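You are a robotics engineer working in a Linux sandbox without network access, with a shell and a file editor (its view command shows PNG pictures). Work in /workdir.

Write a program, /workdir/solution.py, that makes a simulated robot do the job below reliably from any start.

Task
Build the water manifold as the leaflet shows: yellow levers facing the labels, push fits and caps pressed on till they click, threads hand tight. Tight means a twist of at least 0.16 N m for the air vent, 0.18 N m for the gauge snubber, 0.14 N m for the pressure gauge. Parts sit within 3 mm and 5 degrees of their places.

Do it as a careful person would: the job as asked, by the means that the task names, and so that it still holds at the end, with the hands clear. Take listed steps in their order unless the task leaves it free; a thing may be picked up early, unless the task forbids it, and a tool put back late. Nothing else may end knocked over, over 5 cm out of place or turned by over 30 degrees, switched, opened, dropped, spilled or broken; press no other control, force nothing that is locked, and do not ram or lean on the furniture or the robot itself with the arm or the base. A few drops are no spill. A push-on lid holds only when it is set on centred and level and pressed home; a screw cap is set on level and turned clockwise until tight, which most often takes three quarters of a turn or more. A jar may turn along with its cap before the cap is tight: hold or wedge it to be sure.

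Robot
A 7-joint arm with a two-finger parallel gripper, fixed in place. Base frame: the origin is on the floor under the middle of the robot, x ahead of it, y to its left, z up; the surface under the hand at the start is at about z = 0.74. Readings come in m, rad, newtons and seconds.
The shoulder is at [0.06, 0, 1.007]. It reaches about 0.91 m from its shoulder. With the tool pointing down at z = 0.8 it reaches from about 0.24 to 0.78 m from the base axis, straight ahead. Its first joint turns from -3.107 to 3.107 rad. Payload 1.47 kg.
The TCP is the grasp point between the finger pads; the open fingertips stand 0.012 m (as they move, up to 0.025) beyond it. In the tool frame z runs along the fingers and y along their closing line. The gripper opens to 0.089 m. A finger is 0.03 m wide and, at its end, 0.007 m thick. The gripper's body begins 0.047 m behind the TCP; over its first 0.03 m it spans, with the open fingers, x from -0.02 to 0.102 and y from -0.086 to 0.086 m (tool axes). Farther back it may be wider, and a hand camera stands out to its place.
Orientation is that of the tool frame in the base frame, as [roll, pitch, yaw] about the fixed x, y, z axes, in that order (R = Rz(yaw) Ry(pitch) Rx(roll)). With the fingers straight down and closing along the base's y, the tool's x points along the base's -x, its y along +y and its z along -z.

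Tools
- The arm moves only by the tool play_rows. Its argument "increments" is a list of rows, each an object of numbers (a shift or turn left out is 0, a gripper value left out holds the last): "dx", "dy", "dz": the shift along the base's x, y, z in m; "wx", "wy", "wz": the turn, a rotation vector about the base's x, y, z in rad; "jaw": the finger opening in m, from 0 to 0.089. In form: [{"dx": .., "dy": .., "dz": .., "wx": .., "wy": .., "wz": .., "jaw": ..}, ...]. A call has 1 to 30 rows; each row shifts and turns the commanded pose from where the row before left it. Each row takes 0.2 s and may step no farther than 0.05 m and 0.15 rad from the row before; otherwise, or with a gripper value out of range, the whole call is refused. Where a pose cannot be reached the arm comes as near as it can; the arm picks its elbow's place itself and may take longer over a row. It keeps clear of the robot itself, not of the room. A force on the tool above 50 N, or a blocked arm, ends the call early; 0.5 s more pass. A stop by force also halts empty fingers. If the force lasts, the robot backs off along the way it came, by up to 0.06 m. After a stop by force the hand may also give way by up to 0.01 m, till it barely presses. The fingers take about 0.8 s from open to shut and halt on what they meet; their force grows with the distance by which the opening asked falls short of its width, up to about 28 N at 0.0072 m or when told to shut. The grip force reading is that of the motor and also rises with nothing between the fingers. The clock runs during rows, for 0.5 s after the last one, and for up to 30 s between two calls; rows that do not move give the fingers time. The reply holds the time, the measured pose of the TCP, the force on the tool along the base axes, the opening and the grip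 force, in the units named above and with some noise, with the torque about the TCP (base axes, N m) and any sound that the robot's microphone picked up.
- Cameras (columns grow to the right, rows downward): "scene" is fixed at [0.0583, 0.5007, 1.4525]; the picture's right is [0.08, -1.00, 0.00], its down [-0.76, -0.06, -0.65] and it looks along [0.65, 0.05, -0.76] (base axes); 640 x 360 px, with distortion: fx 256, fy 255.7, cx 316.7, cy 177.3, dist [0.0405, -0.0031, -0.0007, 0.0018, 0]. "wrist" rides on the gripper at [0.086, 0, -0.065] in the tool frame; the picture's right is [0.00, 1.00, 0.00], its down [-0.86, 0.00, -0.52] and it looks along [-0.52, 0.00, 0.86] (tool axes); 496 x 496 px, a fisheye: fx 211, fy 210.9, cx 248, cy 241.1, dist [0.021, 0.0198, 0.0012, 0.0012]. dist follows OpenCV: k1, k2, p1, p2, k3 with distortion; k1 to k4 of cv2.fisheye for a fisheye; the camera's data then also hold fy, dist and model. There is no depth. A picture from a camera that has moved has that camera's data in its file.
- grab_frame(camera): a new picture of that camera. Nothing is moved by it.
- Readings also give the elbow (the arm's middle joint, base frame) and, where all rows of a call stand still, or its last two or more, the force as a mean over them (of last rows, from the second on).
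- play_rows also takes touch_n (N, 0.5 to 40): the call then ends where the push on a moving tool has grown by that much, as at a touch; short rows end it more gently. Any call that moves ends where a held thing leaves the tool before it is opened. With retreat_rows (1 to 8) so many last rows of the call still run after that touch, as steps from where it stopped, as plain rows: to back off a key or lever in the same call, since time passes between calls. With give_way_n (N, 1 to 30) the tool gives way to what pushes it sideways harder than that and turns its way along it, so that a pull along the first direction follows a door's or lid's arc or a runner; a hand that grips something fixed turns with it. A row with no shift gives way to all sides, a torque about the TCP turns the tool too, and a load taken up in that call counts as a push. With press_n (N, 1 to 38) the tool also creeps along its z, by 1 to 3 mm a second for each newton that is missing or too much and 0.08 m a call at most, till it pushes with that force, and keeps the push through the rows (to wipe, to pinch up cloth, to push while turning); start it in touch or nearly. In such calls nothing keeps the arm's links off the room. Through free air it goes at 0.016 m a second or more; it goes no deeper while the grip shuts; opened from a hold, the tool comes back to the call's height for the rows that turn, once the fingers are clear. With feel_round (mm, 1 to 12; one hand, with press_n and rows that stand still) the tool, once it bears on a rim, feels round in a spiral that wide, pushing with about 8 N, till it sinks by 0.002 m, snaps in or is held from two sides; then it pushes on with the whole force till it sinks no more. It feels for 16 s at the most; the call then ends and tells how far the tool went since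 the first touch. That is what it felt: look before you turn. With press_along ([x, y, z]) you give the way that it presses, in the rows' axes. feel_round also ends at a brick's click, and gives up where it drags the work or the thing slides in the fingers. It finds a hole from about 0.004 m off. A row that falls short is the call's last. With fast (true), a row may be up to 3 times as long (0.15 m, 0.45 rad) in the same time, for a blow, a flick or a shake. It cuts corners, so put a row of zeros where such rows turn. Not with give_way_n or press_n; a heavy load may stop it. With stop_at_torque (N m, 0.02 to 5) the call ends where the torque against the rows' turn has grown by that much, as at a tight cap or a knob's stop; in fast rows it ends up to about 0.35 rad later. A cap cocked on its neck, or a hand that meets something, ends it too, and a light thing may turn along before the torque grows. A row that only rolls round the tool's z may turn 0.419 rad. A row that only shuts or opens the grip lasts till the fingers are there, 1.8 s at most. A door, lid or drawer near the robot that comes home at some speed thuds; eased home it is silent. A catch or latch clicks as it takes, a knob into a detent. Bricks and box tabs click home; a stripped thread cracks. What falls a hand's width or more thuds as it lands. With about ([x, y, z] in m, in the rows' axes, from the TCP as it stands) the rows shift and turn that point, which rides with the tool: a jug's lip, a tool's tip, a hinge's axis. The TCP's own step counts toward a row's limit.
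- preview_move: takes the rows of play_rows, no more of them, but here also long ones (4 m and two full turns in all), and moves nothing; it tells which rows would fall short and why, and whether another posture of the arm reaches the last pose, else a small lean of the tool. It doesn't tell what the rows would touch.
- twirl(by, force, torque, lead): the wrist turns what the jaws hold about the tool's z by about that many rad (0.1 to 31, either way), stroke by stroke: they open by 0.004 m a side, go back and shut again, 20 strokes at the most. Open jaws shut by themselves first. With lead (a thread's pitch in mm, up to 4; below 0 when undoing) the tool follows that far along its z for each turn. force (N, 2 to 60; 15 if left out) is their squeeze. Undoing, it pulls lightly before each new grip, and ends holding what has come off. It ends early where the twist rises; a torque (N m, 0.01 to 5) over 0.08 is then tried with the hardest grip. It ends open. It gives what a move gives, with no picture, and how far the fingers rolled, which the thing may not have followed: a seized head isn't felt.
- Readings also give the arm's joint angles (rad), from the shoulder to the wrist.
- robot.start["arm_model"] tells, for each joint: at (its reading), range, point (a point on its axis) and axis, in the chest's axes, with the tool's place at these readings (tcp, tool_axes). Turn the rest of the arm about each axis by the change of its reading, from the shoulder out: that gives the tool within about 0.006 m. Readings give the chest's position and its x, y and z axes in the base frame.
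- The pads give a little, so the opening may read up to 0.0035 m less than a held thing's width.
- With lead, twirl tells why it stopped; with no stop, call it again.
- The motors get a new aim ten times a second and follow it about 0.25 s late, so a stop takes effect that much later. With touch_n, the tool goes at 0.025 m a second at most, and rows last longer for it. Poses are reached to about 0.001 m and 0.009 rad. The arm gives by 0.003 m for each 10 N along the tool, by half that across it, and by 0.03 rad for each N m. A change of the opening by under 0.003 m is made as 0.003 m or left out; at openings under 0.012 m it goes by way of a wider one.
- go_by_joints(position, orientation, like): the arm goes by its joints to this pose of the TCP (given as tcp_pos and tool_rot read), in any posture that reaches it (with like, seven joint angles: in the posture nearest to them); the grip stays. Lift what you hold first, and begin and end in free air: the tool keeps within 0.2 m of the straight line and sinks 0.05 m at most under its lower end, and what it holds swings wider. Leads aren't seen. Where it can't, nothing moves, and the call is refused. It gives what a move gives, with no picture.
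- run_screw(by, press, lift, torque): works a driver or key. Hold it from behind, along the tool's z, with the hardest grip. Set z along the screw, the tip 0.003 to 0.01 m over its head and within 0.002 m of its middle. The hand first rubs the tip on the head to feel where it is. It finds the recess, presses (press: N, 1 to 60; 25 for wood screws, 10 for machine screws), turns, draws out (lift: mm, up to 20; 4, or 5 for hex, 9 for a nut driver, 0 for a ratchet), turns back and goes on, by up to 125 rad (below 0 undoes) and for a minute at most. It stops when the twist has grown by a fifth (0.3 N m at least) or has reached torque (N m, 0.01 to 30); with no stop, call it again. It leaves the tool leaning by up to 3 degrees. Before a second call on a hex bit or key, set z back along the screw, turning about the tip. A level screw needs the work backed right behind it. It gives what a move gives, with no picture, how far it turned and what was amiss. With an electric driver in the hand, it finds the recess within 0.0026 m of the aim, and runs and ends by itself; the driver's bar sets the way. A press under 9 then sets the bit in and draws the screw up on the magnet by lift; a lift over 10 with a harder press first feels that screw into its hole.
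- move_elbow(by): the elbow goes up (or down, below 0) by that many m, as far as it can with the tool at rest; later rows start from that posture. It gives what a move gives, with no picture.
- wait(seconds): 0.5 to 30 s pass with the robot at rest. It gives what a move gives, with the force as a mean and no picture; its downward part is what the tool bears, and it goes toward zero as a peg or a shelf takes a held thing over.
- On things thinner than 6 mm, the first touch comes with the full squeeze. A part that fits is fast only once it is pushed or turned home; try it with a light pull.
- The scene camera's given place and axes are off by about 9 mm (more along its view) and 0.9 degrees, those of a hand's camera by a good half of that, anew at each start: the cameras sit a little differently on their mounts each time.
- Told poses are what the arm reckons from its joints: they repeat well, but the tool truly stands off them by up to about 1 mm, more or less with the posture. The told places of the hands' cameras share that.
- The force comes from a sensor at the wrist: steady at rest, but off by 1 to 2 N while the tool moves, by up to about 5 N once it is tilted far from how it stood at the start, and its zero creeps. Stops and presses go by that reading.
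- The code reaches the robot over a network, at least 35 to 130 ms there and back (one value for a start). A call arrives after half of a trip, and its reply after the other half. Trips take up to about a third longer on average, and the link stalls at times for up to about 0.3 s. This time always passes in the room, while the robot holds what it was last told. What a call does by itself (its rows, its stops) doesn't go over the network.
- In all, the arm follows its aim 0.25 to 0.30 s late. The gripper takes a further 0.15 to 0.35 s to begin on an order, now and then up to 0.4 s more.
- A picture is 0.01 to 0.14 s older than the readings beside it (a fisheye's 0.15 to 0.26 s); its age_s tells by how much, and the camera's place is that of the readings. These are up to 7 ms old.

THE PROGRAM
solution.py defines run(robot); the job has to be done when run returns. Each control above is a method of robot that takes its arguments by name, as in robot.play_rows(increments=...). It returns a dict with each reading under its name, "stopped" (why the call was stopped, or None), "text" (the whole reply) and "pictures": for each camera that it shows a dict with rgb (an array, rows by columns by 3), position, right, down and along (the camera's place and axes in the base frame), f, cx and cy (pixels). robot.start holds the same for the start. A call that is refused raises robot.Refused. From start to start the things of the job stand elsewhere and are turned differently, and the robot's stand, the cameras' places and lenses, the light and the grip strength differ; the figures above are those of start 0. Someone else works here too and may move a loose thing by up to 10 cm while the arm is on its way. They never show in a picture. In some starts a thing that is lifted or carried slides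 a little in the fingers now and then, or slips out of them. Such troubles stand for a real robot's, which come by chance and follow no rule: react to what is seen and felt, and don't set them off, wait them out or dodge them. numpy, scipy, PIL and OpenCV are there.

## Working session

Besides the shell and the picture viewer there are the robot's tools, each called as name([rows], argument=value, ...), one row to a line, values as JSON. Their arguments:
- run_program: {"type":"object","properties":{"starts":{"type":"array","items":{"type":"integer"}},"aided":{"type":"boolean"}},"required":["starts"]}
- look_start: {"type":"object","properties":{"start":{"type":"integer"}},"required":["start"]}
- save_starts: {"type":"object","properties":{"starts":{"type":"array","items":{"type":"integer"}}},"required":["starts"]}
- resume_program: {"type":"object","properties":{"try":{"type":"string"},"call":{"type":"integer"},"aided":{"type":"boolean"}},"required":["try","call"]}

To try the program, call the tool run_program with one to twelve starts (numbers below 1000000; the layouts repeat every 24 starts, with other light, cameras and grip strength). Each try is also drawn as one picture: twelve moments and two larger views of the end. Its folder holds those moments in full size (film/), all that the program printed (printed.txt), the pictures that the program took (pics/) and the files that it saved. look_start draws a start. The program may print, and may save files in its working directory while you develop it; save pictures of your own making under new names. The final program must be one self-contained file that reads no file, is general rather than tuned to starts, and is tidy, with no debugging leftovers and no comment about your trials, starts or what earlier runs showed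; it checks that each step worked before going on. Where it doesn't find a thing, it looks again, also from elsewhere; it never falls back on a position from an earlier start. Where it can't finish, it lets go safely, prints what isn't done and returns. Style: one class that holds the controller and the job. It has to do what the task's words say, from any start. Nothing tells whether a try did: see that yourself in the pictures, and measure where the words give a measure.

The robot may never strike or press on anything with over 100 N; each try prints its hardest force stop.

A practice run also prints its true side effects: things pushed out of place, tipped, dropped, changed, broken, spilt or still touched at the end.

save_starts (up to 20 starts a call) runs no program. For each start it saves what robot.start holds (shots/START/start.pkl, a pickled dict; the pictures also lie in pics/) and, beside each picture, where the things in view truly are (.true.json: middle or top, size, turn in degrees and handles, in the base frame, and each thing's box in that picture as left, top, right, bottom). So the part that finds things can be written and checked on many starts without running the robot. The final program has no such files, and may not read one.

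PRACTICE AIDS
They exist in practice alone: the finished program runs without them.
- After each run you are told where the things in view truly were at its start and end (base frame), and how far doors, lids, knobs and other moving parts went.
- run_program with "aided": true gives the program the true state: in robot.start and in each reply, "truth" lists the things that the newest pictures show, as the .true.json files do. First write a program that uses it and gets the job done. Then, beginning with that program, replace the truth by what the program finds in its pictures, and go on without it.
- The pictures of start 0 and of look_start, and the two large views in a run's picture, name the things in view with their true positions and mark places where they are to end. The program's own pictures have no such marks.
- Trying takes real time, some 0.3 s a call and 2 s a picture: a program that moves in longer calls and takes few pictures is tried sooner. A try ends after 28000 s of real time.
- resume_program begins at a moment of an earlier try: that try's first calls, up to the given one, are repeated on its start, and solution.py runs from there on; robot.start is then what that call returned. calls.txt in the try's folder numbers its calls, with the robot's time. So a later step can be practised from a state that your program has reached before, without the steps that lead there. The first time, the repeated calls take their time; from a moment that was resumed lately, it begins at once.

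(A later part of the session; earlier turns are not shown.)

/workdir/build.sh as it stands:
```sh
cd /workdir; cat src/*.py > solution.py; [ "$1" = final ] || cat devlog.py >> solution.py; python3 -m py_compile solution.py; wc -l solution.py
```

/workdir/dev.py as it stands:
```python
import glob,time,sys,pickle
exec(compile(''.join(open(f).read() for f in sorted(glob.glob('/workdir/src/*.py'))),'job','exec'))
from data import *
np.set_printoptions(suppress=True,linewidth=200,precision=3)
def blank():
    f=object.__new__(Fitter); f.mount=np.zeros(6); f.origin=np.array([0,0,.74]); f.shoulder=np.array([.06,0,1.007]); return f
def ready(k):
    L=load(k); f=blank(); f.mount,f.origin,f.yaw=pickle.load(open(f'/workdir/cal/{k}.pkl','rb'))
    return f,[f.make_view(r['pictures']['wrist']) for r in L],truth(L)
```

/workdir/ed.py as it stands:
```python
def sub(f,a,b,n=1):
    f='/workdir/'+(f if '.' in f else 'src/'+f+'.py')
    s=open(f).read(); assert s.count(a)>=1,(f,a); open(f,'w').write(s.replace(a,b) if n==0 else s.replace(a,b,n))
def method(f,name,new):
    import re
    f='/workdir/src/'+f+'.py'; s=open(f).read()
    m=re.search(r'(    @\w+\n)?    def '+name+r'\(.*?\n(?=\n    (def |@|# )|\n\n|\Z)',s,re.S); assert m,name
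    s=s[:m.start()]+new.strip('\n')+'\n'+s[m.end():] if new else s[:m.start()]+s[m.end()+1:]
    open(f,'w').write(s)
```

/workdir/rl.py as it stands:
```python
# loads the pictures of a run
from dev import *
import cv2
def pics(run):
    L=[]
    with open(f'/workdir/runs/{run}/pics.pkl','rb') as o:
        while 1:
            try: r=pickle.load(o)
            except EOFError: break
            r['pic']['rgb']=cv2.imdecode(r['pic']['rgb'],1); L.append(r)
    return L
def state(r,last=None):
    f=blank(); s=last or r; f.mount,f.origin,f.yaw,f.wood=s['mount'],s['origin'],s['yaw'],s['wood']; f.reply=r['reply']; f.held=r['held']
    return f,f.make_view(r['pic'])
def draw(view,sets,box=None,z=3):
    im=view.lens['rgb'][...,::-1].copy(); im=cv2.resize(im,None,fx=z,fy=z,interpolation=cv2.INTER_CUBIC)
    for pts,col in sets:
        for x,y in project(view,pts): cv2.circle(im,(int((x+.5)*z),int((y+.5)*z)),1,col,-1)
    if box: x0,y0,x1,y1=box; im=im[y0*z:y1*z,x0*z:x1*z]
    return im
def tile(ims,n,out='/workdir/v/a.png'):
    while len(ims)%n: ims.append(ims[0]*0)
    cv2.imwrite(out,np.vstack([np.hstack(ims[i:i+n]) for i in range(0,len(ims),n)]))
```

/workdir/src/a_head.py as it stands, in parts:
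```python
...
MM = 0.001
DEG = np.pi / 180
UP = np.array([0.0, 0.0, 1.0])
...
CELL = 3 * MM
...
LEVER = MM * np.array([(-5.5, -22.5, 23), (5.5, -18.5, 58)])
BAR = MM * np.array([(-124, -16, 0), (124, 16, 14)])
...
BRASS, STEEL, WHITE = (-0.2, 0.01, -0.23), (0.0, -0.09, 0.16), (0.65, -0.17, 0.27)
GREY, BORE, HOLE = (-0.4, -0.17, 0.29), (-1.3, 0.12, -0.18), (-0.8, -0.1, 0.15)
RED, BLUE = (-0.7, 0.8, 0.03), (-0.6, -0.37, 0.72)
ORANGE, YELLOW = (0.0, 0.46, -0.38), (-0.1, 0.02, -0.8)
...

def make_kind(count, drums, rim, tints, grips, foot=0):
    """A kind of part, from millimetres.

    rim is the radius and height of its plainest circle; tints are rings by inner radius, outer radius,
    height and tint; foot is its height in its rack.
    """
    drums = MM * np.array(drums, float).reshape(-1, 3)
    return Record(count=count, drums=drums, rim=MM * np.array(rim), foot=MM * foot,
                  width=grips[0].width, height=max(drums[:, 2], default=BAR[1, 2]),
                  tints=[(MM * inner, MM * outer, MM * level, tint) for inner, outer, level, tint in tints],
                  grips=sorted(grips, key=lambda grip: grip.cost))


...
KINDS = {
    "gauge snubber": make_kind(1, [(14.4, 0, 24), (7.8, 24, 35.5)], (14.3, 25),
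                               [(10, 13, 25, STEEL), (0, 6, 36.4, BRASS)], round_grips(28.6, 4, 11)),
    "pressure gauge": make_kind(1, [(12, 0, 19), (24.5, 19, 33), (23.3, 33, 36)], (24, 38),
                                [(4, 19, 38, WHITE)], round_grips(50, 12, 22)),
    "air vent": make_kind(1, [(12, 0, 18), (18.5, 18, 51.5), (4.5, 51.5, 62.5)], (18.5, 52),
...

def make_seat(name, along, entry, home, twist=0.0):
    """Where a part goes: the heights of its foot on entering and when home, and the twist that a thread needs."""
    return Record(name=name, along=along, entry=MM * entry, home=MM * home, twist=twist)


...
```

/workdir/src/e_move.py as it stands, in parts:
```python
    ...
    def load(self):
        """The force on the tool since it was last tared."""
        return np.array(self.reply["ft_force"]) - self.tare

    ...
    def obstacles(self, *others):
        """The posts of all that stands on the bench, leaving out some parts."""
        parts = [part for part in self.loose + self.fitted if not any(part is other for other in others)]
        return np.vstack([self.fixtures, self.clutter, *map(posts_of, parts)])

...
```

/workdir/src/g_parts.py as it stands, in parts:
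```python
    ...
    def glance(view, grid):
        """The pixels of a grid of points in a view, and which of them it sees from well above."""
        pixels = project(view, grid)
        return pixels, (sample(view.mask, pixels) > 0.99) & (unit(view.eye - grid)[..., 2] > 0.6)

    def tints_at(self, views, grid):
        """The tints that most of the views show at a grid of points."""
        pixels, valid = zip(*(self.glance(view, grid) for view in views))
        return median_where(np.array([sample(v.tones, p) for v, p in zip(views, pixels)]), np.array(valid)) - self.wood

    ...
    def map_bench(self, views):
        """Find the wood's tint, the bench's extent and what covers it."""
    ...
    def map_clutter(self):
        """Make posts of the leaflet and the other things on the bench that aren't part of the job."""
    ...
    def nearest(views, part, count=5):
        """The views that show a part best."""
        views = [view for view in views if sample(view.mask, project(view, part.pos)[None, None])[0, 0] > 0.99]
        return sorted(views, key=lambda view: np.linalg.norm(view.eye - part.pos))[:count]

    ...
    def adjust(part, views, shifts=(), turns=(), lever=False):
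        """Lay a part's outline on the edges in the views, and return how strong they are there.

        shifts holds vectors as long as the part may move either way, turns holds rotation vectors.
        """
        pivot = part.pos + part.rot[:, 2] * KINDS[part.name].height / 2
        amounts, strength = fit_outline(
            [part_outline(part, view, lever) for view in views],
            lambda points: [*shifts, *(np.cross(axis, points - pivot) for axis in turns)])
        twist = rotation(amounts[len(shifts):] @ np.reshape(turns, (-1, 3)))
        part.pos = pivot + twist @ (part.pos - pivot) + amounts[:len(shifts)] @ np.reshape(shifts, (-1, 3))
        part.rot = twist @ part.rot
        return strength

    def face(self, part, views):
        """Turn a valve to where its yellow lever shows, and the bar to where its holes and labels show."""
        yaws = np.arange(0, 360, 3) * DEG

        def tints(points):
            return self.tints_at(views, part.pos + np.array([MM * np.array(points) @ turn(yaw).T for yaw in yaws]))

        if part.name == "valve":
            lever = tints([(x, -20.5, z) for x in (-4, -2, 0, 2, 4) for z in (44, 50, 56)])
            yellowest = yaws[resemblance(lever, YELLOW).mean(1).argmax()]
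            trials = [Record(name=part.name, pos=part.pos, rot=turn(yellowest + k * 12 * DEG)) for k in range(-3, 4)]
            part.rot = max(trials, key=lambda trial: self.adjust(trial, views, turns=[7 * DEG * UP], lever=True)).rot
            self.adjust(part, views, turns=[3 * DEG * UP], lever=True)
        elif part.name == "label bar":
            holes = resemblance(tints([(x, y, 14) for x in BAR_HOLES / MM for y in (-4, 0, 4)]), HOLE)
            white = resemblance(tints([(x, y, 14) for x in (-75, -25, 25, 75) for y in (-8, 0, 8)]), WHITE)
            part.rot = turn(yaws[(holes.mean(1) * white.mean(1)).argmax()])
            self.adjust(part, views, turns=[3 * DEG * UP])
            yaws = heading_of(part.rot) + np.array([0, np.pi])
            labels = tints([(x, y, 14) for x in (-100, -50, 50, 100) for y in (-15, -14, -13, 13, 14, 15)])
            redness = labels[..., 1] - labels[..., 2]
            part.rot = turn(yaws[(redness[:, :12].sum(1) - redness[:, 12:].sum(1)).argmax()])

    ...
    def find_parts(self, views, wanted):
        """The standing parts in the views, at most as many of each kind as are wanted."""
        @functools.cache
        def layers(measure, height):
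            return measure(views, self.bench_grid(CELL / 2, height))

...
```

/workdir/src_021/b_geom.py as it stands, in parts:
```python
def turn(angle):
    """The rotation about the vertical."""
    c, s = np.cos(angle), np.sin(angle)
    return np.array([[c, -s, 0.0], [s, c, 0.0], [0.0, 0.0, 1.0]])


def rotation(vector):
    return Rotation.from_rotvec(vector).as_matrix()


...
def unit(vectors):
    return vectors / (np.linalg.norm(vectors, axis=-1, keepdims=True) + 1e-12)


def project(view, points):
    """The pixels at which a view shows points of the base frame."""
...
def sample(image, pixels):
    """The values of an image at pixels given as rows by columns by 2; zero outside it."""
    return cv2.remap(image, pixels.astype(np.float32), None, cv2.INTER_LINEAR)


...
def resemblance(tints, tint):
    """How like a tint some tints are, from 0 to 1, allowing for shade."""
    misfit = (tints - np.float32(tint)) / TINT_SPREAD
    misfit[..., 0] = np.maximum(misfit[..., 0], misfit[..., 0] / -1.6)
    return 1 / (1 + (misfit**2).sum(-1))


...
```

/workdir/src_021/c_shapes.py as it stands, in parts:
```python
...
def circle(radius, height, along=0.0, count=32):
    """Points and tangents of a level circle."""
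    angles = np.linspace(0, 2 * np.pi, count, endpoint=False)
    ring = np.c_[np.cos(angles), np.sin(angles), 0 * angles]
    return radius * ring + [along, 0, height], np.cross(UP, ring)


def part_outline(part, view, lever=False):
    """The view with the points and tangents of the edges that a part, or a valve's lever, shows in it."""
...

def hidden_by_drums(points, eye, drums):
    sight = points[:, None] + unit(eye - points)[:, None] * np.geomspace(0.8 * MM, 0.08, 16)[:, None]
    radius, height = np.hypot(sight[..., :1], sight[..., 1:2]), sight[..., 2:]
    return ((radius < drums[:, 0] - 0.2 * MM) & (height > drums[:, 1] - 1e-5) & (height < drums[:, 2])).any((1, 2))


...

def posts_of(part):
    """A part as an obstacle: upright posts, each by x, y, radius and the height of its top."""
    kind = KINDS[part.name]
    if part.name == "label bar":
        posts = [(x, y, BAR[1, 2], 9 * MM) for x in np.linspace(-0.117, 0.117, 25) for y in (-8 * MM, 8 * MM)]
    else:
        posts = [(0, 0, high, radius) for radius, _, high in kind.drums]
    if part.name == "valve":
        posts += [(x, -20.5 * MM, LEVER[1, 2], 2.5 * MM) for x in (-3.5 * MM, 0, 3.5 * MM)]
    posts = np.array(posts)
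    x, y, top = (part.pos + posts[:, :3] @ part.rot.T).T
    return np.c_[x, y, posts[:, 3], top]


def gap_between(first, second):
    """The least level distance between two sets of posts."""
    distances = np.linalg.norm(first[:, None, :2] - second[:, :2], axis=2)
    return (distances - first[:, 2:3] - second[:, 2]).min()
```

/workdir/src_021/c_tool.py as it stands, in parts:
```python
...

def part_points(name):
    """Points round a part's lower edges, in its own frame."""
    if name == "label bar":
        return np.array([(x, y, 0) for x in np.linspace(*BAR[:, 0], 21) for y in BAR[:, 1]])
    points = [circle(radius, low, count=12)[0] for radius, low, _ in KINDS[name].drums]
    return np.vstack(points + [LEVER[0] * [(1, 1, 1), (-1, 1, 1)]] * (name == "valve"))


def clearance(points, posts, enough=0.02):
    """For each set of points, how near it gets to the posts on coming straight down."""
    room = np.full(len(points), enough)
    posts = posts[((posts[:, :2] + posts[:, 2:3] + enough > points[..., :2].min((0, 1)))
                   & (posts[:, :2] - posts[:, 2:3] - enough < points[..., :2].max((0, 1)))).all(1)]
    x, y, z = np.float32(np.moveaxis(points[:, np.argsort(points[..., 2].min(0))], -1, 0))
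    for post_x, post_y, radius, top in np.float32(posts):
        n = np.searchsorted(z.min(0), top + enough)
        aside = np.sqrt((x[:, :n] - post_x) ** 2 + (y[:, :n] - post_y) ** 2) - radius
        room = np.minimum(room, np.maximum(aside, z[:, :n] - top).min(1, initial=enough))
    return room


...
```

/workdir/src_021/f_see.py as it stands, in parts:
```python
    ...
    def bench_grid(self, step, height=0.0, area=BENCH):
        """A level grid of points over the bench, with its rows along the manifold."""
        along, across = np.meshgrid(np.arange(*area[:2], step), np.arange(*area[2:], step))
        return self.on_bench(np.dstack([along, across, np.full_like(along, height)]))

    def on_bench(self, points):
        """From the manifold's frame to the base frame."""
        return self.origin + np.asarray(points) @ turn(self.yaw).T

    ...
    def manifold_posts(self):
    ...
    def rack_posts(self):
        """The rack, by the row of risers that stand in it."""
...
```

```bash
cd /workdir; sh build.sh; for k in 73 74 75 76 77 78; do echo == $k; grep -E "DROP|skip" runs/023_start$k/trace.txt | sed -E 's/^[0-9]+ [0-9]+ //; s/ yaw.*//; s/ +/ /g; s/\.[0-9]?//g' | tr '\n' '|' | cut -c1-700; echo; done; cat > t36.py <<'E'
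# orthographic mosaics of the last survey of drop runs
from rl import *
def survey(run):
    L=pics(run)[-31:-1]; f,_=state(L[-1]); return f,[state(r,L[-1])[1] for r in L],L
def mosaic(f,views,h=0.012,step=MM):
    g=f.bench_grid(step,h,(-.36,.36,-.33,.2)); px,val=zip(*(f.glance(v,g) for v in views))
    d=np.array([np.where(m,np.linalg.norm(g[...,:2]-v.eye[:2],axis=2),9) for v,m in zip(views,val)]); b=d.argmin(0)
    im=np.zeros(g.shape,np.uint8)
    for k,v in enumerate(views): im[b==k]=sample(v.lens['rgb'],px[k])[b==k]
    return im[::-1,:,::-1]
if __name__=='__main__':
    ims=[]
    for k in (73,74,75,76,77,78):
        f,V,L=survey('023_start%d'%k); ims.append(cv2.convertScaleAbs(mosaic(f,V),alpha=1.4))
    tile(ims,2)
E
python3 t36.py
```

```text
1527 solution.py
== 73
DROP 3 15 valve [-249 -242 72]|DROP 4 14 test cap [ 45 -205 76]|skip the red riser isn't where it was|DROP 3 19 gauge snubber [-171 -88 72]|skip the vent cap isn't where it was|skip the valve isn't where it was|DROP 9 11 test cap [ 46 -0 230]|DROP 4 10 blue riser [-45 -96 77]|DROP 12 15 air vent [-159 6 86]|DROP 17 17 pressure gauge [164 0 124]|DROP 7 14 test cap [ 97 -77 80]|DROP 1 11 label bar [163 -90 49]|

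== 74
DROP 3 11 valve [-41 -61 72]|DROP 8 15 test cap [ 1 -131 114 ]|DROP 1 10 red riser [-192 -131 72]|skip the hand met something on its way to the gauge snubber|DROP 9 14 vent cap [-67 -40 93]|DROP 4 28 valve [ -24 -210 72 ]|DROP 9 14 test cap [ 92 -88 140]|DROP 1 14 blue riser [-239 -133 72]|DROP 7 13 air vent [-190 -111 101]|DROP 11 12 pressure gauge [164 -0 124]|DROP 5 13 test cap [ 64 -152 72]|DROP 4 10 label bar [111 -69 108]|

== 75
DROP 3 13 valve [ 3 -227 77]|DROP 2 15 test cap [ 174 -152 71]|DROP 13 13 red riser [-102 0 148]|DROP 10 15 gauge snubber [197 -69 72]|DROP 4 8 vent cap [-195 53 92]|DROP 5 11 valve [-54 -32 95]|DROP 1 15 test cap [ 115 -286 50 ]|skip the blue riser isn't where it was|DROP 8 16 air vent [-165 -25 87]|DROP 11 16 pressure gauge [193 -39 86]|DROP 10 14 test cap [-87 -55 170]|skip the label bar isn't where it was|

== 76
DROP 4 25 valve [-213 -215 71]|DROP 15 16 test cap [-103 0 230]|DROP 8 12 red riser [-105 -35 94]|DROP 5 11 gauge snubber [ 83 -109 71]|DROP 2 10 vent cap [-11 -52 71]|DROP 12 17 valve [-40 -58 106]|DROP 9 19 test cap [-21 -43 82]|DROP 8 16 blue riser [-142 -70 128]|skip the hand met something on its way to the air vent|DROP 14 15 pressure gauge [164 0 125]|skip the test cap isn't where it was|DROP 7 28 label bar [128 -83 94]|

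== 77
DROP 5 7 valve [-102 -0 106]|skip the hand met something on its way to the test cap|DROP 13 13 red riser [-103 -0 147]|DROP 10 15 gauge snubber [197 -73 72]|DROP 2 13 vent cap [ -19 -224 98 ]|DROP 10 22 valve [-84 75 71]|DROP 18 18 test cap [ 47 -0 230]|DROP 1 9 blue riser [ -46 -139 72]|DROP 11 12 air vent [-165 0 99]|DROP 10 13 pressure gauge [164 -19 95]|DROP 9 16 test cap [109 -47 80]|DROP 8 11 label bar [ 27 -9 200]|

== 78
DROP 27 29 valve [-103 -0 106]|DROP 8 11 test cap [-77 -23 200]|DROP 11 14 red riser [-105 -15 117]|DROP 8 17 gauge snubber [ -27 -128 128]|DROP 2 8 vent cap [-257 19 72]|DROP 4 18 valve [-199 -254 72]|DROP 1 12 test cap [ 109 -216 49]|skip the blue riser isn't where it was|DROP 8 14 air vent [-146 27 87]|DROP 9 16 pressure gauge [216 -66 72]|DROP 15 18 test cap [-21 -10 200]|DROP 1 10 label bar [155 -73 55 ]|
```

View /workdir/v/a.png

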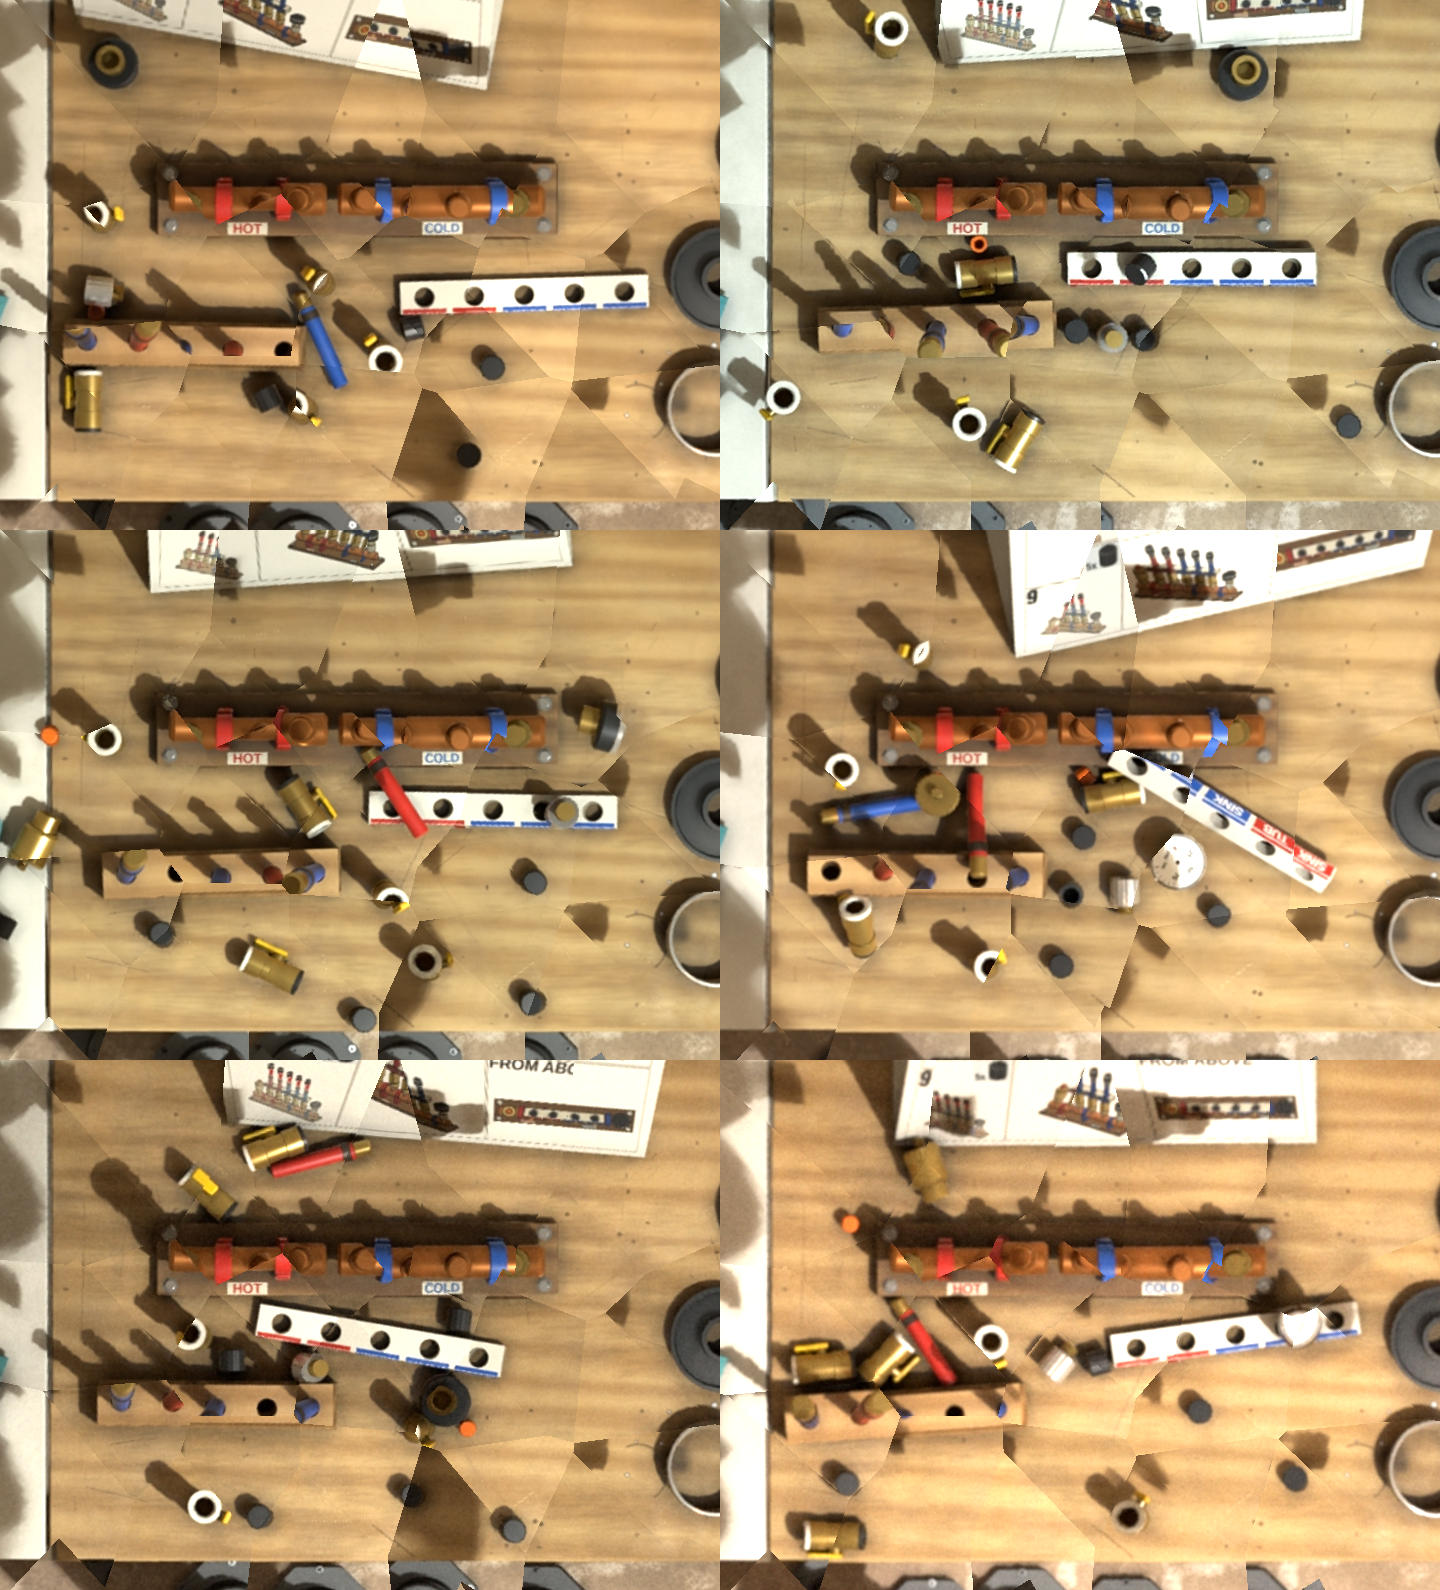

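```bash
cd /workdir; cat > t37.py <<'E'
from t36 import *
W={73:[(-247,140),(-262,-95),(-272,-200),(-95,-197),(-40,-140)],74:[(-60,-235),(-101,-45),(165,125),(60,-68)],75:[(65,-230),(240,2),(-325,-105),(-88,-235),(-310,-5)],76:[(-10,-163),(44,-162),(3,-45),(-222,-195)],77:[(-150,70),(-127,-100)],78:[(50,-253),(-152,88),(-25,-98),(13,-100)]}
ims=[]
for k,P in W.items():
    f,V,L=survey('023_start%d'%k)
    for u,n in P:
        p=f.on_bench([u*MM,n*MM,.012]); vs=[v for v in V if sample(v.mask,project(v,p)[None,None])[0,0]>.99]; vs.sort(key=lambda v:np.linalg.norm(v.eye-p)); v=vs[0]
        x,y=project(v,p); im=cv2.getRectSubPix(v.lens['rgb'][...,::-1].copy(),(72,72),(float(x),float(y)))
        im=cv2.convertScaleAbs(cv2.resize(im,None,fx=3,fy=3,interpolation=cv2.INTER_CUBIC),alpha=1.5); cv2.putText(im,'%d %d %d'%(k,u,n),(2,12),0,.45,(0,255,0)); ims.append(im)
tile(ims,6)
for k in W:
    f,V,L=survey('023_start%d'%k); T={}
    for r in L:
        for t in r['truth']:
            if t.get('tilt',0)>8: T[tuple(np.round((t['centre']-f.origin)@turn(f.yaw)*1e3/8))]=t
    print(k,[(t['name'][-9:],np.round((t['centre']-f.origin)@turn(f.yaw)*1e3).astype(int).tolist(),t['tilt']) for t in T.values()])
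print(t)
E
python3 t37.py
```

```text
73 [('fit valve', [-277, -202, 12], 90), ('test cap', [1852, 354, -727], 90), ('lue riser', [-42, -141, 9], 89), ('test cap', [-94, -200, 13], 90), ('test cap', [51, -129, 12], 90)]
74 [('fit valve', [-65, -240, 12], 90), ('red riser', [-185, -124, 59], 13), ('fit valve', [-94, -78, 12], 90), ('test cap', [59, -72, 23], 52)]
75 [('fit valve', [-53, -73, 12], 90), ('red riser', [32, -61, 22], 93), ('test cap', [-357, -196, 13], 90), ('fit valve', [-87, -237, 12], 90)]
76 [('label bar', [142, -89, 27], 50), ('fit valve', [-225, -196, 27], 45), ('red riser', [-106, -94, 27], 67), ('fit valve', [31, -62, 12], 90), ('lue riser', [-209, -81, 9], 89), ('test cap', [-10, -166, 10], 180), ('test cap', [-117, 228, 10], 180)]
77 [('test cap', [-128, -101, 13], 90), ('red riser', [-39, 101, 9], 89), ('fit valve', [-150, 66, 18], 90), ('fit valve', [-86, 115, 12], 90), ('test cap', [99, -61, 13], 90)]
78 [('fit valve', [-259, -102, 12], 90), ('red riser', [-158, -82, 8], 89), ('test cap', [-1293, -919, -727], 90), ('fit valve', [-194, -105, 12], 90), ('fit valve', [-247, -281, 12], 90), ('test cap', [16, -103, 13], 90)]
{'name': 'test cap', 'centre': [0.553, -0.197, 0.75], 'size': [0.025, 0.025, 0.021], 'yaw': -175.0, 'tilt': 0, 'foot_top_z': [0.74, 0.761]}
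```

View /workdir/v/a.png

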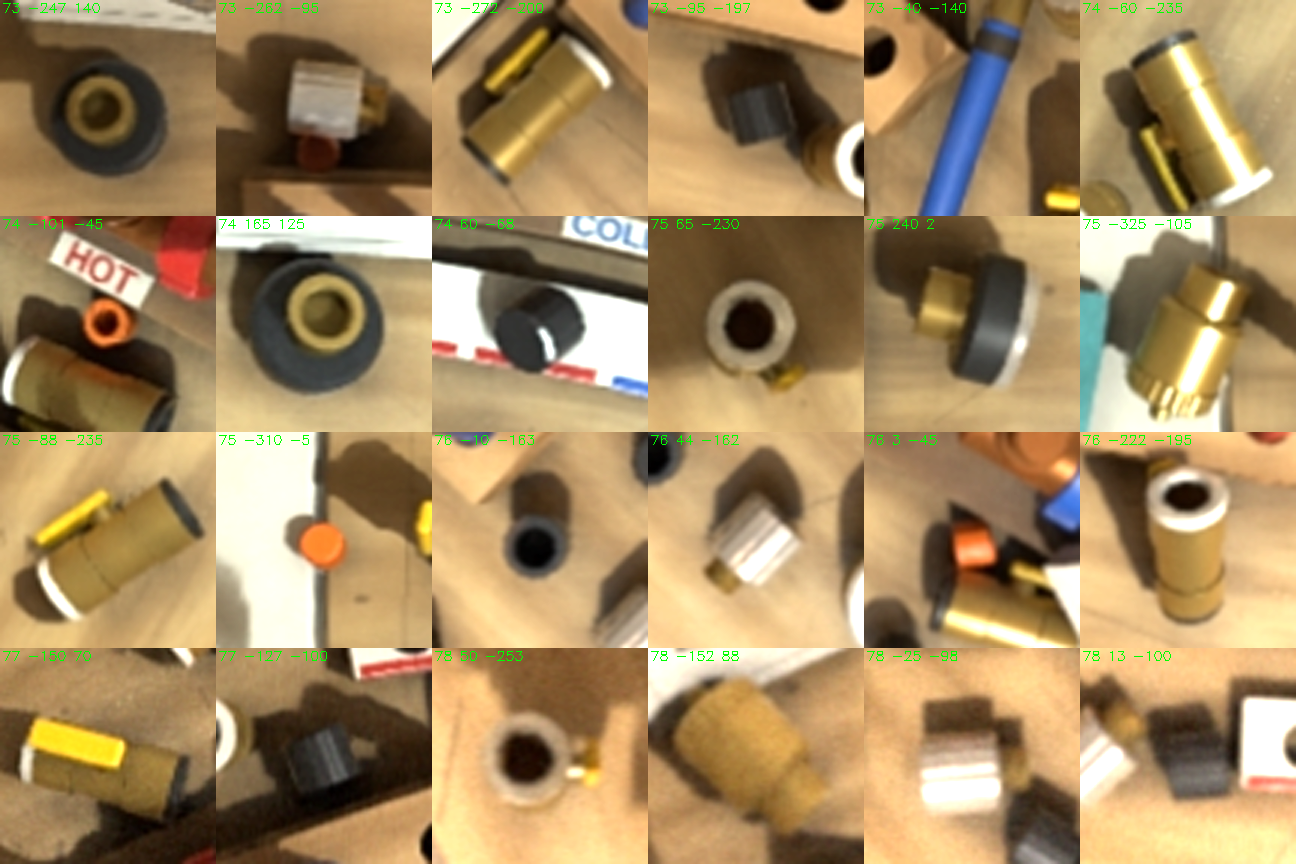

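```bash
cd /workdir; cat > e2.py <<'E'
from ed import *
sub('a_head','''def make_kind(count, drums, rim, tints, grips, foot=0):
    """A kind of part, from millimetres.

    rim is the radius and height of its plainest circle; tints are rings by inner radius, outer radius,
    height and tint; foot is its height in its rack.
    """''','''def make_kind(name, count, drums, rim, tints, grips, foot=0):
    """A kind of part, from millimetres.

    rim is the radius and height of its plainest circle; tints are the rings seen from above, by inner radius,
    outer radius, height and tint; foot is its height in its rack.
    """''')
sub('a_head','def make_kind(name, count,','def make_kind(count,')
sub('a_head','''

def make_seat(''','''
# The bands of the round parts' skins, from the foot up: radius and height at either edge in millimetres, and tint.
RISER_TIP = [(8.8, 73.5, 8.8, 78.5, GREY), (7.3, 87, 7.3, 99, BRASS)]
SKINS = {
    "gauge snubber": [(0, 0, 5, 0, BORE), (14.4, 2, 14.4, 22, STEEL), (13, 24, 10, 24, STEEL),
                      (7.8, 27, 7.8, 34, BRASS), (6, 36, 0, 36, BRASS)],
    "pressure gauge": [(0, 0, 5, 0, BORE), (9, 0, 11, 0, BRASS), (12, 2, 12, 16, BRASS), (15, 19, 23, 19, GREY),
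                       (24.5, 21, 24.5, 31, GREY), (19, 38, 4, 38, WHITE)],
    "air vent": [(0, 0, 5, 0, BORE), (12, 2, 12, 15, BRASS), (18.5, 20, 18.5, 50, BRASS), (16, 52, 7, 52, BRASS)],
    "vent cap": [(6, 0, 7.5, 0, ORANGE), (8.5, 2, 8.5, 11, ORANGE), (6, 13, 0, 13, ORANGE)],
    "valve": [(0, 0, 6, 0, BORE), (9.5, 0, 12, 0, GREY), (13, 0.5, 13, 1.5, GREY), (13, 6, 13, 52, BRASS),
              (13.4, 57, 13.4, 58, WHITE), (12.5, 60, 9.5, 60, WHITE), (6, 60, 0, 60, BORE)],
    "red riser": [(7.9, 3, 7.9, 35, RED), (7.9, 38, 7.9, 70, RED), *RISER_TIP],
    "blue riser": [(7.9, 3, 7.9, 35, BLUE), (7.9, 38, 7.9, 70, BLUE), *RISER_TIP],
    "test cap": [(0, 0, 11, 0, GREY), (12.2, 2, 12.2, 18, GREY), (10, 21, 0, 21, GREY)],
}


def make_seat(''')
sub('c_shapes','''def hidden_by_drums(''','''def skin_seen(part, eye):
    """Per band of a round part's skin, the points that an eye sees and the band's tint."""
    eye, ring = (eye - part.pos) @ part.rot, circle(1.0, 0.0, count=16)[0]
    for *edges, tint in SKINS[part.name]:
        start, end = MM * np.reshape(edges, (2, 2))
        radii, heights = np.linspace(start, end, 2 + int(np.linalg.norm(end - start) / (6 * MM))).T[..., None, None]
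        points, (outward, upward) = radii * ring + heights * UP, unit(end - start)
        points = points[((upward * ring - outward * UP) * unit(eye - points)).sum(2) > 0.35]
        yield part.pos + points[~hidden_by_drums(points, eye, KINDS[part.name].drums)] @ part.rot.T, tint


def middle_of(part):
    return part.pos + part.rot[:, 2] * KINDS[part.name].height / 2


def resting(name, place, rot):
    """A part turned to rot, with its middle over a place and its lowest point level with that."""
    part = Record(name=name, pos=place - rot[:, 2] * KINDS[name].height / 2, rot=rot)
    part.pos[2] = place[2] - (part_points(name, False) @ rot[2]).min()
    return part


def hidden_by_drums(''')
s=open('src/c_shapes.py').read()
a=s.index('def posts_of'); b=s.index('def gap_between')
s=s[:a]+'''def posts_of(part):
    """A part as an obstacle: upright posts, each by x, y, radius and the height of its top."""
    kind, slope = KINDS[part.name], np.hypot(*part.rot[:2, 2])
    if part.name == "label bar":
        posts = [(x, y, BAR[1, 2], 9 * MM) for x in np.linspace(-0.117, 0.117, 25) for y in (-8 * MM, 8 * MM)]
    else:
        posts = []
        for radius, low, high in kind.drums:
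            inset = min(0.6 * radius * slope, (high - low) / 2)
            heights = np.linspace(low + inset, high - inset, 2 + int(slope * (high - low) / radius * 2))
            posts += [(0, 0, height, radius) for height in (heights if part.rot[2, 2] < 0.99 else [high])]
    if part.name == "valve":
        heights = np.linspace(LEVER[1, 2], LEVER[0, 2], 1 + int(8 * slope))
        posts += [(x, -20.5 * MM, height, 2.5 * MM) for height in heights for x in (-3.5 * MM, 0, 3.5 * MM)]
    posts = np.array(posts)
    x, y, top = (part.pos + posts[:, :3] @ part.rot.T).T
    return np.c_[x, y, posts[:, 3], top + slope * posts[:, 3]]


'''+s[b:]
open('src/c_shapes.py','w').write(s)
s=open('src/c_tool.py').read()
a=s.index('def part_points'); b=s.index('def clearance')
s=s[:a]+'''def part_points(name, lever=True):
    """Points round a part's edges, in its own frame."""
    if name == "label bar":
        return np.array([(x, y, 0) for x in np.linspace(*BAR[:, 0], 21) for y in BAR[:, 1]])
    points = [circle(radius, height, count=12)[0] for radius, low, high in KINDS[name].drums
              for height in np.linspace(low, high, 2 + int((high - low) / 0.02))]
    return np.vstack(points + [list(itertools.product(*LEVER.T))] * (lever and name == "valve"))


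'''+s[b:]
open('src/c_tool.py','w').write(s)
sub('g_parts','pivot = part.pos + part.rot[:, 2] * KINDS[part.name].height / 2','pivot = middle_of(part)')
sub('g_parts','''        yaws = np.arange(0, 360, 3) * DEG

        def tints(points):
            return self.tints_at(views, part.pos + np.array([MM * np.array(points) @ turn(yaw).T for yaw in yaws]))

        if part.name == "valve":
            lever = tints([(x, -20.5, z) for x in (-4, -2, 0, 2, 4) for z in (44, 50, 56)])
            yellowest = yaws[resemblance(lever, YELLOW).mean(1).argmax()]
            trials = [Record(name=part.name, pos=part.pos, rot=turn(yellowest + k * 12 * DEG)) for k in range(-3, 4)]
            part.rot = max(trials, key=lambda trial: self.adjust(trial, views, turns=[7 * DEG * UP], lever=True)).rot
            self.adjust(part, views, turns=[3 * DEG * UP], lever=True)
''','''        yaws, axis = np.arange(0, 360, 3) * DEG, part.rot[:, 2]
        base = part.rot if part.name == "valve" else np.eye(3)

        def tints(points):
            return self.tints_at(views, part.pos + np.array([MM * np.array(points) @ (base @ turn(yaw)).T for yaw in yaws]))

        if part.name == "valve":
            lever = tints([(x, -20.5, z) for x in (-4, -2, 0, 2, 4) for z in (44, 50, 56)])
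            yellowest = yaws[resemblance(lever, YELLOW).mean(1).argmax()]
            trials = [Record(name=part.name, pos=part.pos, rot=base @ turn(yellowest + k * 12 * DEG)) for k in range(-3, 4)]
            part.rot = max(trials, key=lambda trial: self.adjust(trial, views, turns=[7 * DEG * axis], lever=True)).rot
            self.adjust(part, views, turns=[3 * DEG * axis], lever=True)
''')
open('src/g_stray.py','w').write('''
    # ---- Finding parts that have fallen ----

    def likely_poses(self, name, views, layers):
        """Where and how a round part may lie, by its outline and its skin as seen from above; the likeliest first."""
        def gathered(points, values):
            cells = np.round(points / [step, step, level]).astype(int)
            return sum(np.roll(values(k, level * z), (-y, -x), (0, 1)) for k, (x, y, z) in enumerate(cells)) / len(cells)

        @functools.cache
        def tint_layer(height, tint):
            return resemblance(layers(self.tints_at, height, step), tint)

        step, level, above = 2 * MM, 6 * MM, Record(eye=UP)
        grid, posts = self.bench_grid(step), self.obstacles()
        floor = np.zeros(grid.shape[:2])
        for *place, radius, top in posts[np.argsort(posts[:, 3])]:
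            floor[np.linalg.norm(grid[..., :2] - place, axis=2) < radius] = top - self.origin[2]
        poses = [(0, 0, lift) for lift in (0, 8, 14, 31)] + [(180, 0, lift) for lift in (0, 13, 31)]
        poses += [(tilt, yaw, lift) for yaw in range(0, 360, 12)
                  for tilt, lift in ((90, 0), (90, 13), (67, 0), (113, 0), (45, 0), (135, 0))]
        parts = [resting(name, lift * MM * UP, turn(yaw * DEG) @ rotation([0, tilt * DEG, 0])) for tilt, yaw, lift in poses]
        best, choice = np.zeros(floor.shape), np.zeros(floor.shape, int)
        for number, part in enumerate(parts):
            points, (x, y, _) = (values[::3].T for values in part_outline(part, above)[1:])
            score = np.maximum(0.02, gathered(points.T, lambda k, z: np.tensordot(
                np.float32([y[k]**2 - x[k]**2, -2 * x[k] * y[k]]), layers(self.slants_at, z, step), 1)))
            bands = [(points, tint) for points, tint in skin_seen(part, above.eye) if len(points)]
            for points, tint in bands:
                score *= gathered(points, lambda _, z: tint_layer(z, tint)) ** (1 / len(bands))
            better = (score > best) & (floor + 4 * MM < middle_of(part)[2])
            best[better], choice[better] = score[better], number
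        peaks = np.argwhere((best == cv2.dilate(best, np.ones((7, 7)))) & (best > 0))
        return [Record(name=name, pos=grid[y, x] + turn(self.yaw) @ parts[choice[y, x]].pos,
                       rot=turn(self.yaw) @ parts[choice[y, x]].rot)
                for y, x in sorted(peaks, key=lambda peak: -best[tuple(peak)])[:12]]

    def skin_likeness(self, part, views):
        """How well the tints on a round part agree with its skin, from 0 to 1."""
        logs, weights = [0.0], [1e-6]
        for band in zip(*(skin_seen(part, view.eye) for view in views)):
            matches = []
            for view, (points, tint) in zip(views, band):
                if len(points):
                    pixels = project(view, points[None])
                    matches += list(resemblance(sample(view.tones, pixels) - self.wood, tint)[sample(view.mask, pixels) > 0.99])
            if matches:
                logs.append(np.log(np.mean(matches)))
                weights.append(min(len(matches), 12 * len(views)))
        return np.exp(np.average(logs, weights=weights))

    def settle_pose(self, part, views, span=4 * MM):
        """Lay a part that may lie any way on the edges in some views, and note how sure that is."""
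        for share in (1.0, 0.4):
            axis = part.rot[:, 2]
            side = unit(np.cross(UP, axis) + 1e-6 * part.rot[:, 0])
            shifts, angle = share * span * np.array([side, np.cross(side, UP), UP]), share * 12 * DEG
            self.adjust(part, views, shifts[:2], [angle * np.cross(axis, side)])
            strength = self.adjust(part, views, shifts[1:], [angle * side])
        part.sureness = strength * self.skin_likeness(part, views)
        return part
''')
sub('g_parts','''        def layers(measure, height):
            return measure(views, self.bench_grid(CELL / 2, height))''','''        def layers(measure, height):
            return measure(views, self.bench_grid(CELL / 2, height))''')
E
python3 e2.py; cat > t38.py <<'E'
from t36 import *
import functools
def prep(run):
    A=pics(run); L=A[-31:-16]; f,_=state(L[-1]); V=[state(r,L[-1])[1] for r in L]
    V0=[state(r,L[-1])[1] for r in A[:16]]; f.fitted=[]; f.clutter=np.zeros((0,4)); f.map_bench(V0); wanted={n:k.count for n,k in KINDS.items()}
    f.loose=f.find_parts(V0,wanted); f.fixtures=np.vstack([f.manifold_posts(),f.rack_posts()]); f.map_clutter(); old=f.loose
    new=f.find_parts(V,wanted); T={}
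    for r in A[-31:]:
        for t in r['truth']: T[tuple(np.round(np.array(t['centre'])*100))]=t
    return f,old,new,list(T.values())
if __name__=='__main__':
    for k in sys.argv[1:]:
        f,old,new,T=prep('023_start'+k); f.reply=None; pickle.dump((vars(f),old,new,T),open('cal/d%s.pkl'%k,'wb'))
        print(k,[(p.name,((p.pos-f.origin)@turn(f.yaw)*1e3).round()[:2].tolist(),round(p.sureness,2)) for p in new if min(np.linalg.norm(p.pos-q.pos) for q in old if q.name==p.name)>.007])
E
sed -i 's/np.set_printoptions/np.set_printoptions/' dev.py; (python3 t38.py 73 74 75 2>&1 | tail -5) & (python3 t38.py 76 77 78 2>&1 | tail -5); wait
```

```text
76 [('pressure gauge', [99.0, -135.0], np.float32(0.34)), ('test cap', [3.0, -108.0], np.float32(0.32)), ('test cap', [138.0, -186.0], np.float32(0.31)), ('vent cap', [5.0, -47.0], np.float32(0.23)), ('test cap', [-10.0, -165.0], np.float32(0.17))]
77 [('label bar', [20.0, -81.0], np.float32(0.35)), ('vent cap', [107.0, -169.0], np.float32(0.25)), ('test cap', [99.0, -62.0], np.float32(0.11))]
78 [('vent cap', [-230.0, 35.0], np.float32(0.34)), ('test cap', [215.0, -220.0], np.float32(0.29)), ('test cap', [21.0, -103.0], np.float32(0.1))]
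73 [('blue riser', [-272.0, -144.0], np.float32(0.19)), ('test cap', [-92.0, -200.0], np.float32(0.15)), ('test cap', [52.0, -127.0], np.float32(0.13))]
74 [('label bar', [111.0, -69.0], np.float32(0.3)), ('test cap', [65.0, -140.0], np.float32(0.29)), ('test cap', [-4.0, -132.0], np.float32(0.24)), ('vent cap', [-102.0, -44.0], np.float32(0.12)), ('red riser', [-179.0, -116.0], np.float32(0.1))]
75 [('test cap', [2.0, -289.0], np.float32(0.32)), ('label bar', [132.0, -81.0], np.float32(0.21)), ('vent cap', [-311.0, -6.0], np.float32(0.18))]
```

```bash
cd /workdir; cat > t39.py <<'E'
from t36 import *
import functools
def setup(k):
    d,old,new,T=pickle.load(open('cal/d%s.pkl'%k,'rb')); f=blank(); vars(f).update(d)
    A=pics('023_start%s'%k); L=A[-31:-16]; V=[state(r,L[-1])[1] for r in L]; V2=[state(r,L[-1])[1] for r in A[-16:-1]]
    f.loose=[p for p in new if p.name=='label bar' or min(np.linalg.norm(p.pos-q.pos) for q in old if q.name==p.name)<.007]
    return f,V,V2,T
def desc(f,p): 
    m=(middle_of(p)-f.origin)@turn(f.yaw)*1e3; a=p.rot[:,2]@turn(f.yaw)
    return '%4d %4d %2d t%3d h%4d s%.2f'%(*np.round(m),np.arccos(np.clip(a[2],-1,1))/DEG,np.arctan2(a[1],a[0])/DEG,p.sureness)
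if __name__=='__main__':
  for k in sys.argv[1:]:
    f,V,V2,T=setup(k); out={}
    @functools.cache
    def layers(measure,height,step): return measure(V,f.bench_grid(step,height))
    for name,kind in KINDS.items():
        miss=kind.count-sum(p.name==name for p in f.loose)
        if not miss or name=='label bar': continue
        t0=time.time(); C=f.likely_poses(name,V,layers); t1=time.time()
        for i,p in enumerate(C): p.rank=i; f.settle_pose(p,f.nearest(V,p))
        C.sort(key=lambda p:-p.sureness); out[name]=C
        print(k,name,miss,'%.0f+%.0fs'%(t1-t0,time.time()-t1),' | '.join('#%d '%p.rank+desc(f,p) for p in C[:miss+1]),flush=True)
    pickle.dump(out,open('cal/c%s.pkl'%k,'wb'))
E
(timeout 550 python3 t39.py 73 75 77 > /tmp/o1 2>&1) & (timeout 550 python3 t39.py 74 76 78 >/tmp/o2 2>&1); wait; cat /tmp/o1 /tmp/o2 | cut -c1-230
```

```text
73 gauge snubber 1 11+2s #3 -243  145 13 t145 h  68 s0.10 | #2 -256  -92 13 t 90 h  -6 s0.10
73 pressure gauge 1 9+6s #0 -247  135 17 t176 h 123 s0.19 | #2 -261  229 49 t 21 h -51 s0.07
73 air vent 1 10+5s #0 -244  127 24 t176 h   2 s0.05 | #3 -243  144 21 t135 h 103 s0.04
73 vent cap 1 5+1s #2  -80 -148 30 t 17 h 160 s0.03 | #0 -248  134 31 t 14 h -27 s0.03
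73 valve 1 8+6s #0 -275  -12 33 t 35 h -24 s0.11 | #1 -276  -19 31 t 34 h   4 s0.09
73 blue riser 2 11+4s #5 -272 -144 55 t179 h -18 s0.10 | #3   19 -151 79 t169 h -48 s0.02 | #2  -44  -83 81 t168 h   1 s0.02
73 test cap 3 5+1s #1  -94 -200 10 t 14 h   0 s0.10 | #5  265  -97  8 t 17 h 127 s0.07 | #0   52 -127 11 t177 h -42 s0.06 | #2  211  -99  8 t 18 h  40 s0.05
75 gauge snubber 1 12+4s #0  198  -85 32 t  0 h -78 s0.15 | #11  228   10 18 t  5 h 145 s0.04
75 pressure gauge 1 8+7s #2  236    8 23 t 87 h -15 s0.13 | #4 -329  193 54 t 25 h -56 s0.05
75 air vent 1 8+6s #0 -324 -114 17 t 85 h-116 s0.11 | #3  -92 -235 11 t 90 h 150 s0.06
75 vent cap 1 6+1s #0 -311   -6  6 t  3 h  14 s0.12 | #3 -187 -145 30 t 17 h 138 s0.03
75 valve 2 7+6s #0  -88 -241 13 t 87 h 154 s0.11 | #4 -262   -3 32 t 33 h -38 s0.10 | #6 -260   -2 32 t 31 h -47 s0.10
75 red riser 1 9+6s #0   21 -161 79 t164 h -35 s0.02 | #1 -250  -17 77 t165 h  74 s0.01
75 test cap 2 6+1s #1 -358 -196 12 t 90 h-116 s0.19 | #0    1 -289 10 t  2 h -29 s0.15 | #7 -348 -182 37 t152 h-131 s0.08
77 gauge snubber 1 11+4s #1  -47 -109 21 t 41 h  -3 s0.13 | #2  -43 -109 24 t 18 h  -1 s0.09
77 pressure gauge 1 8+4s #0   86 -142 17 t179 h  21 s0.10 | #2 -333   -1 28 t 20 h  26 s0.04
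77 air vent 1 10+4s #8  -84  106 29 t 48 h-137 s0.04 | #0 -159   67 18 t 84 h 146 s0.03
77 vent cap 1 5+1s #0  107 -169  5 t  6 h -29 s0.08 | #1   84 -141 36 t 20 h 160 s0.03
77 valve 2 10+8s #10 -147  -80 31 t 28 h 170 s0.08 | #3 -161 -269 31 t 39 h  80 s0.08 | #1   74 -157 34 t 39 h-141 s0.08
77 red riser 1 10+8s #1   53 -164 77 t155 h -38 s0.01 | #2 -159  -78 78 t169 h 165 s0.01
77 test cap 2 6+1s #8  322  -92 24 t150 h  30 s0.07 | #0 -128 -101 11 t157 h 165 s0.07 | #1   98  -64  5 t165 h 118 s0.05
74 pressure gauge 1 16+5s #0  162  123 18 t177 h  74 s0.18 | #7 -323  192 54 t 23 h -71 s0.05
74 air vent 1 10+5s #4 -200  175 29 t142 h 119 s0.07 | #8 -189  153 41 t168 h   5 s0.05
74 vent cap 1 8+1s #0 -102  -44  7 t176 h  96 s0.14 | #4  163  120 37 t 26 h -49 s0.03
74 valve 2 7+4s #3 -203  171 32 t 37 h -53 s0.14 | #6  -95  -73 12 t 89 h-173 s0.11 | #0  -65 -240  8 t100 h-128 s0.06
74 red riser 1 10+5s #7 -184 -123 59 t 12 h  48 s0.10 | #3 -197  148 78 t154 h  60 s0.01
74 test cap 3 8+1s #0   64 -140  9 t174 h 161 s0.14 | #1   -4 -132 10 t176 h-178 s0.11 | #2   59  -71 19 t157 h  53 s0.10 | #3  264 -224 16 t  6 h 158 s0.07
76 gauge snubber 1 11+4s #2   44 -167 13 t 89 h -89 s0.09 | #9   44 -155 13 t 90 h  88 s0.06
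76 pressure gauge 1 8+8s #0   99 -135 19 t  0 h-154 s0.22 | #4  333  224 27 t 23 h-157 s0.05
76 vent cap 1 6+1s #0    5  -47  8 t  2 h 179 s0.12 | #1 -249 -145 30 t 19 h  40 s0.03
76 valve 2 8+7s #1 -222 -199 28 t 43 h 107 s0.13 | #2 -175   84 35 t 37 h -37 s0.11 | #8 -247  -30 32 t 30 h -39 s0.10
76 red riser 1 9+8s #3 -235  -42 75 t170 h  81 s0.01 | #0 -163   73 80 t176 h  10 s0.01
76 blue riser 1 7+9s #3 -235  -42 75 t170 h  81 s0.02 | #6   55  -45 67 t176 h  82 s0.01
76 test cap 4 5+1s #0  138 -186  9 t178 h-149 s0.16 | #1    3 -108  9 t177 h 136 s0.13 | #7  325  201 13 t153 h  63 s0.10 | #2  -10 -165 10 t178 h-151 s0.09 | #4   93  -62 22 t 21 h -97 s0.06
78 gauge snubber 1 13+5s #0  -20 -101 12 t 89 h  50 s0.10 | #9  213 -217 11 t  6 h -45 s0.05
78 pressure gauge 1 11+7s #0  219  -66 30 t  4 h-125 s0.25 | #7  385  141 56 t 22 h-154 s0.05
78 air vent 1 12+6s #0 -153   90 17 t 84 h 108 s0.09 | #9 -264 -103 17 t 83 h-174 s0.06
78 vent cap 1 9+2s #0 -230   35  7 t  5 h -43 s0.21 | #7  -68    1 16 t129 h -75 s0.03
78 valve 3 9+9s #0 -246 -276 13 t 91 h 179 s0.11 | #10  -78  -79 31 t 26 h 172 s0.07 | #2 -258 -108 12 t 90 h-173 s0.06 | #1 -193  -99 12 t 83 h  42 s0.05
78 red riser 1 11+3s #0  -95  -77 81 t167 h   1 s0.03 | #10 -214 -171 50 t  0 h-116 s0.02
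78 test cap 3 7+1s #0  215 -219  9 t176 h 139 s0.15 | #7  115 -151 15 t166 h -17 s0.10 | #2  149  -73  9 t157 h 167 s0.08 | #1   19 -101  7 t 26 h -49 s0.06
```

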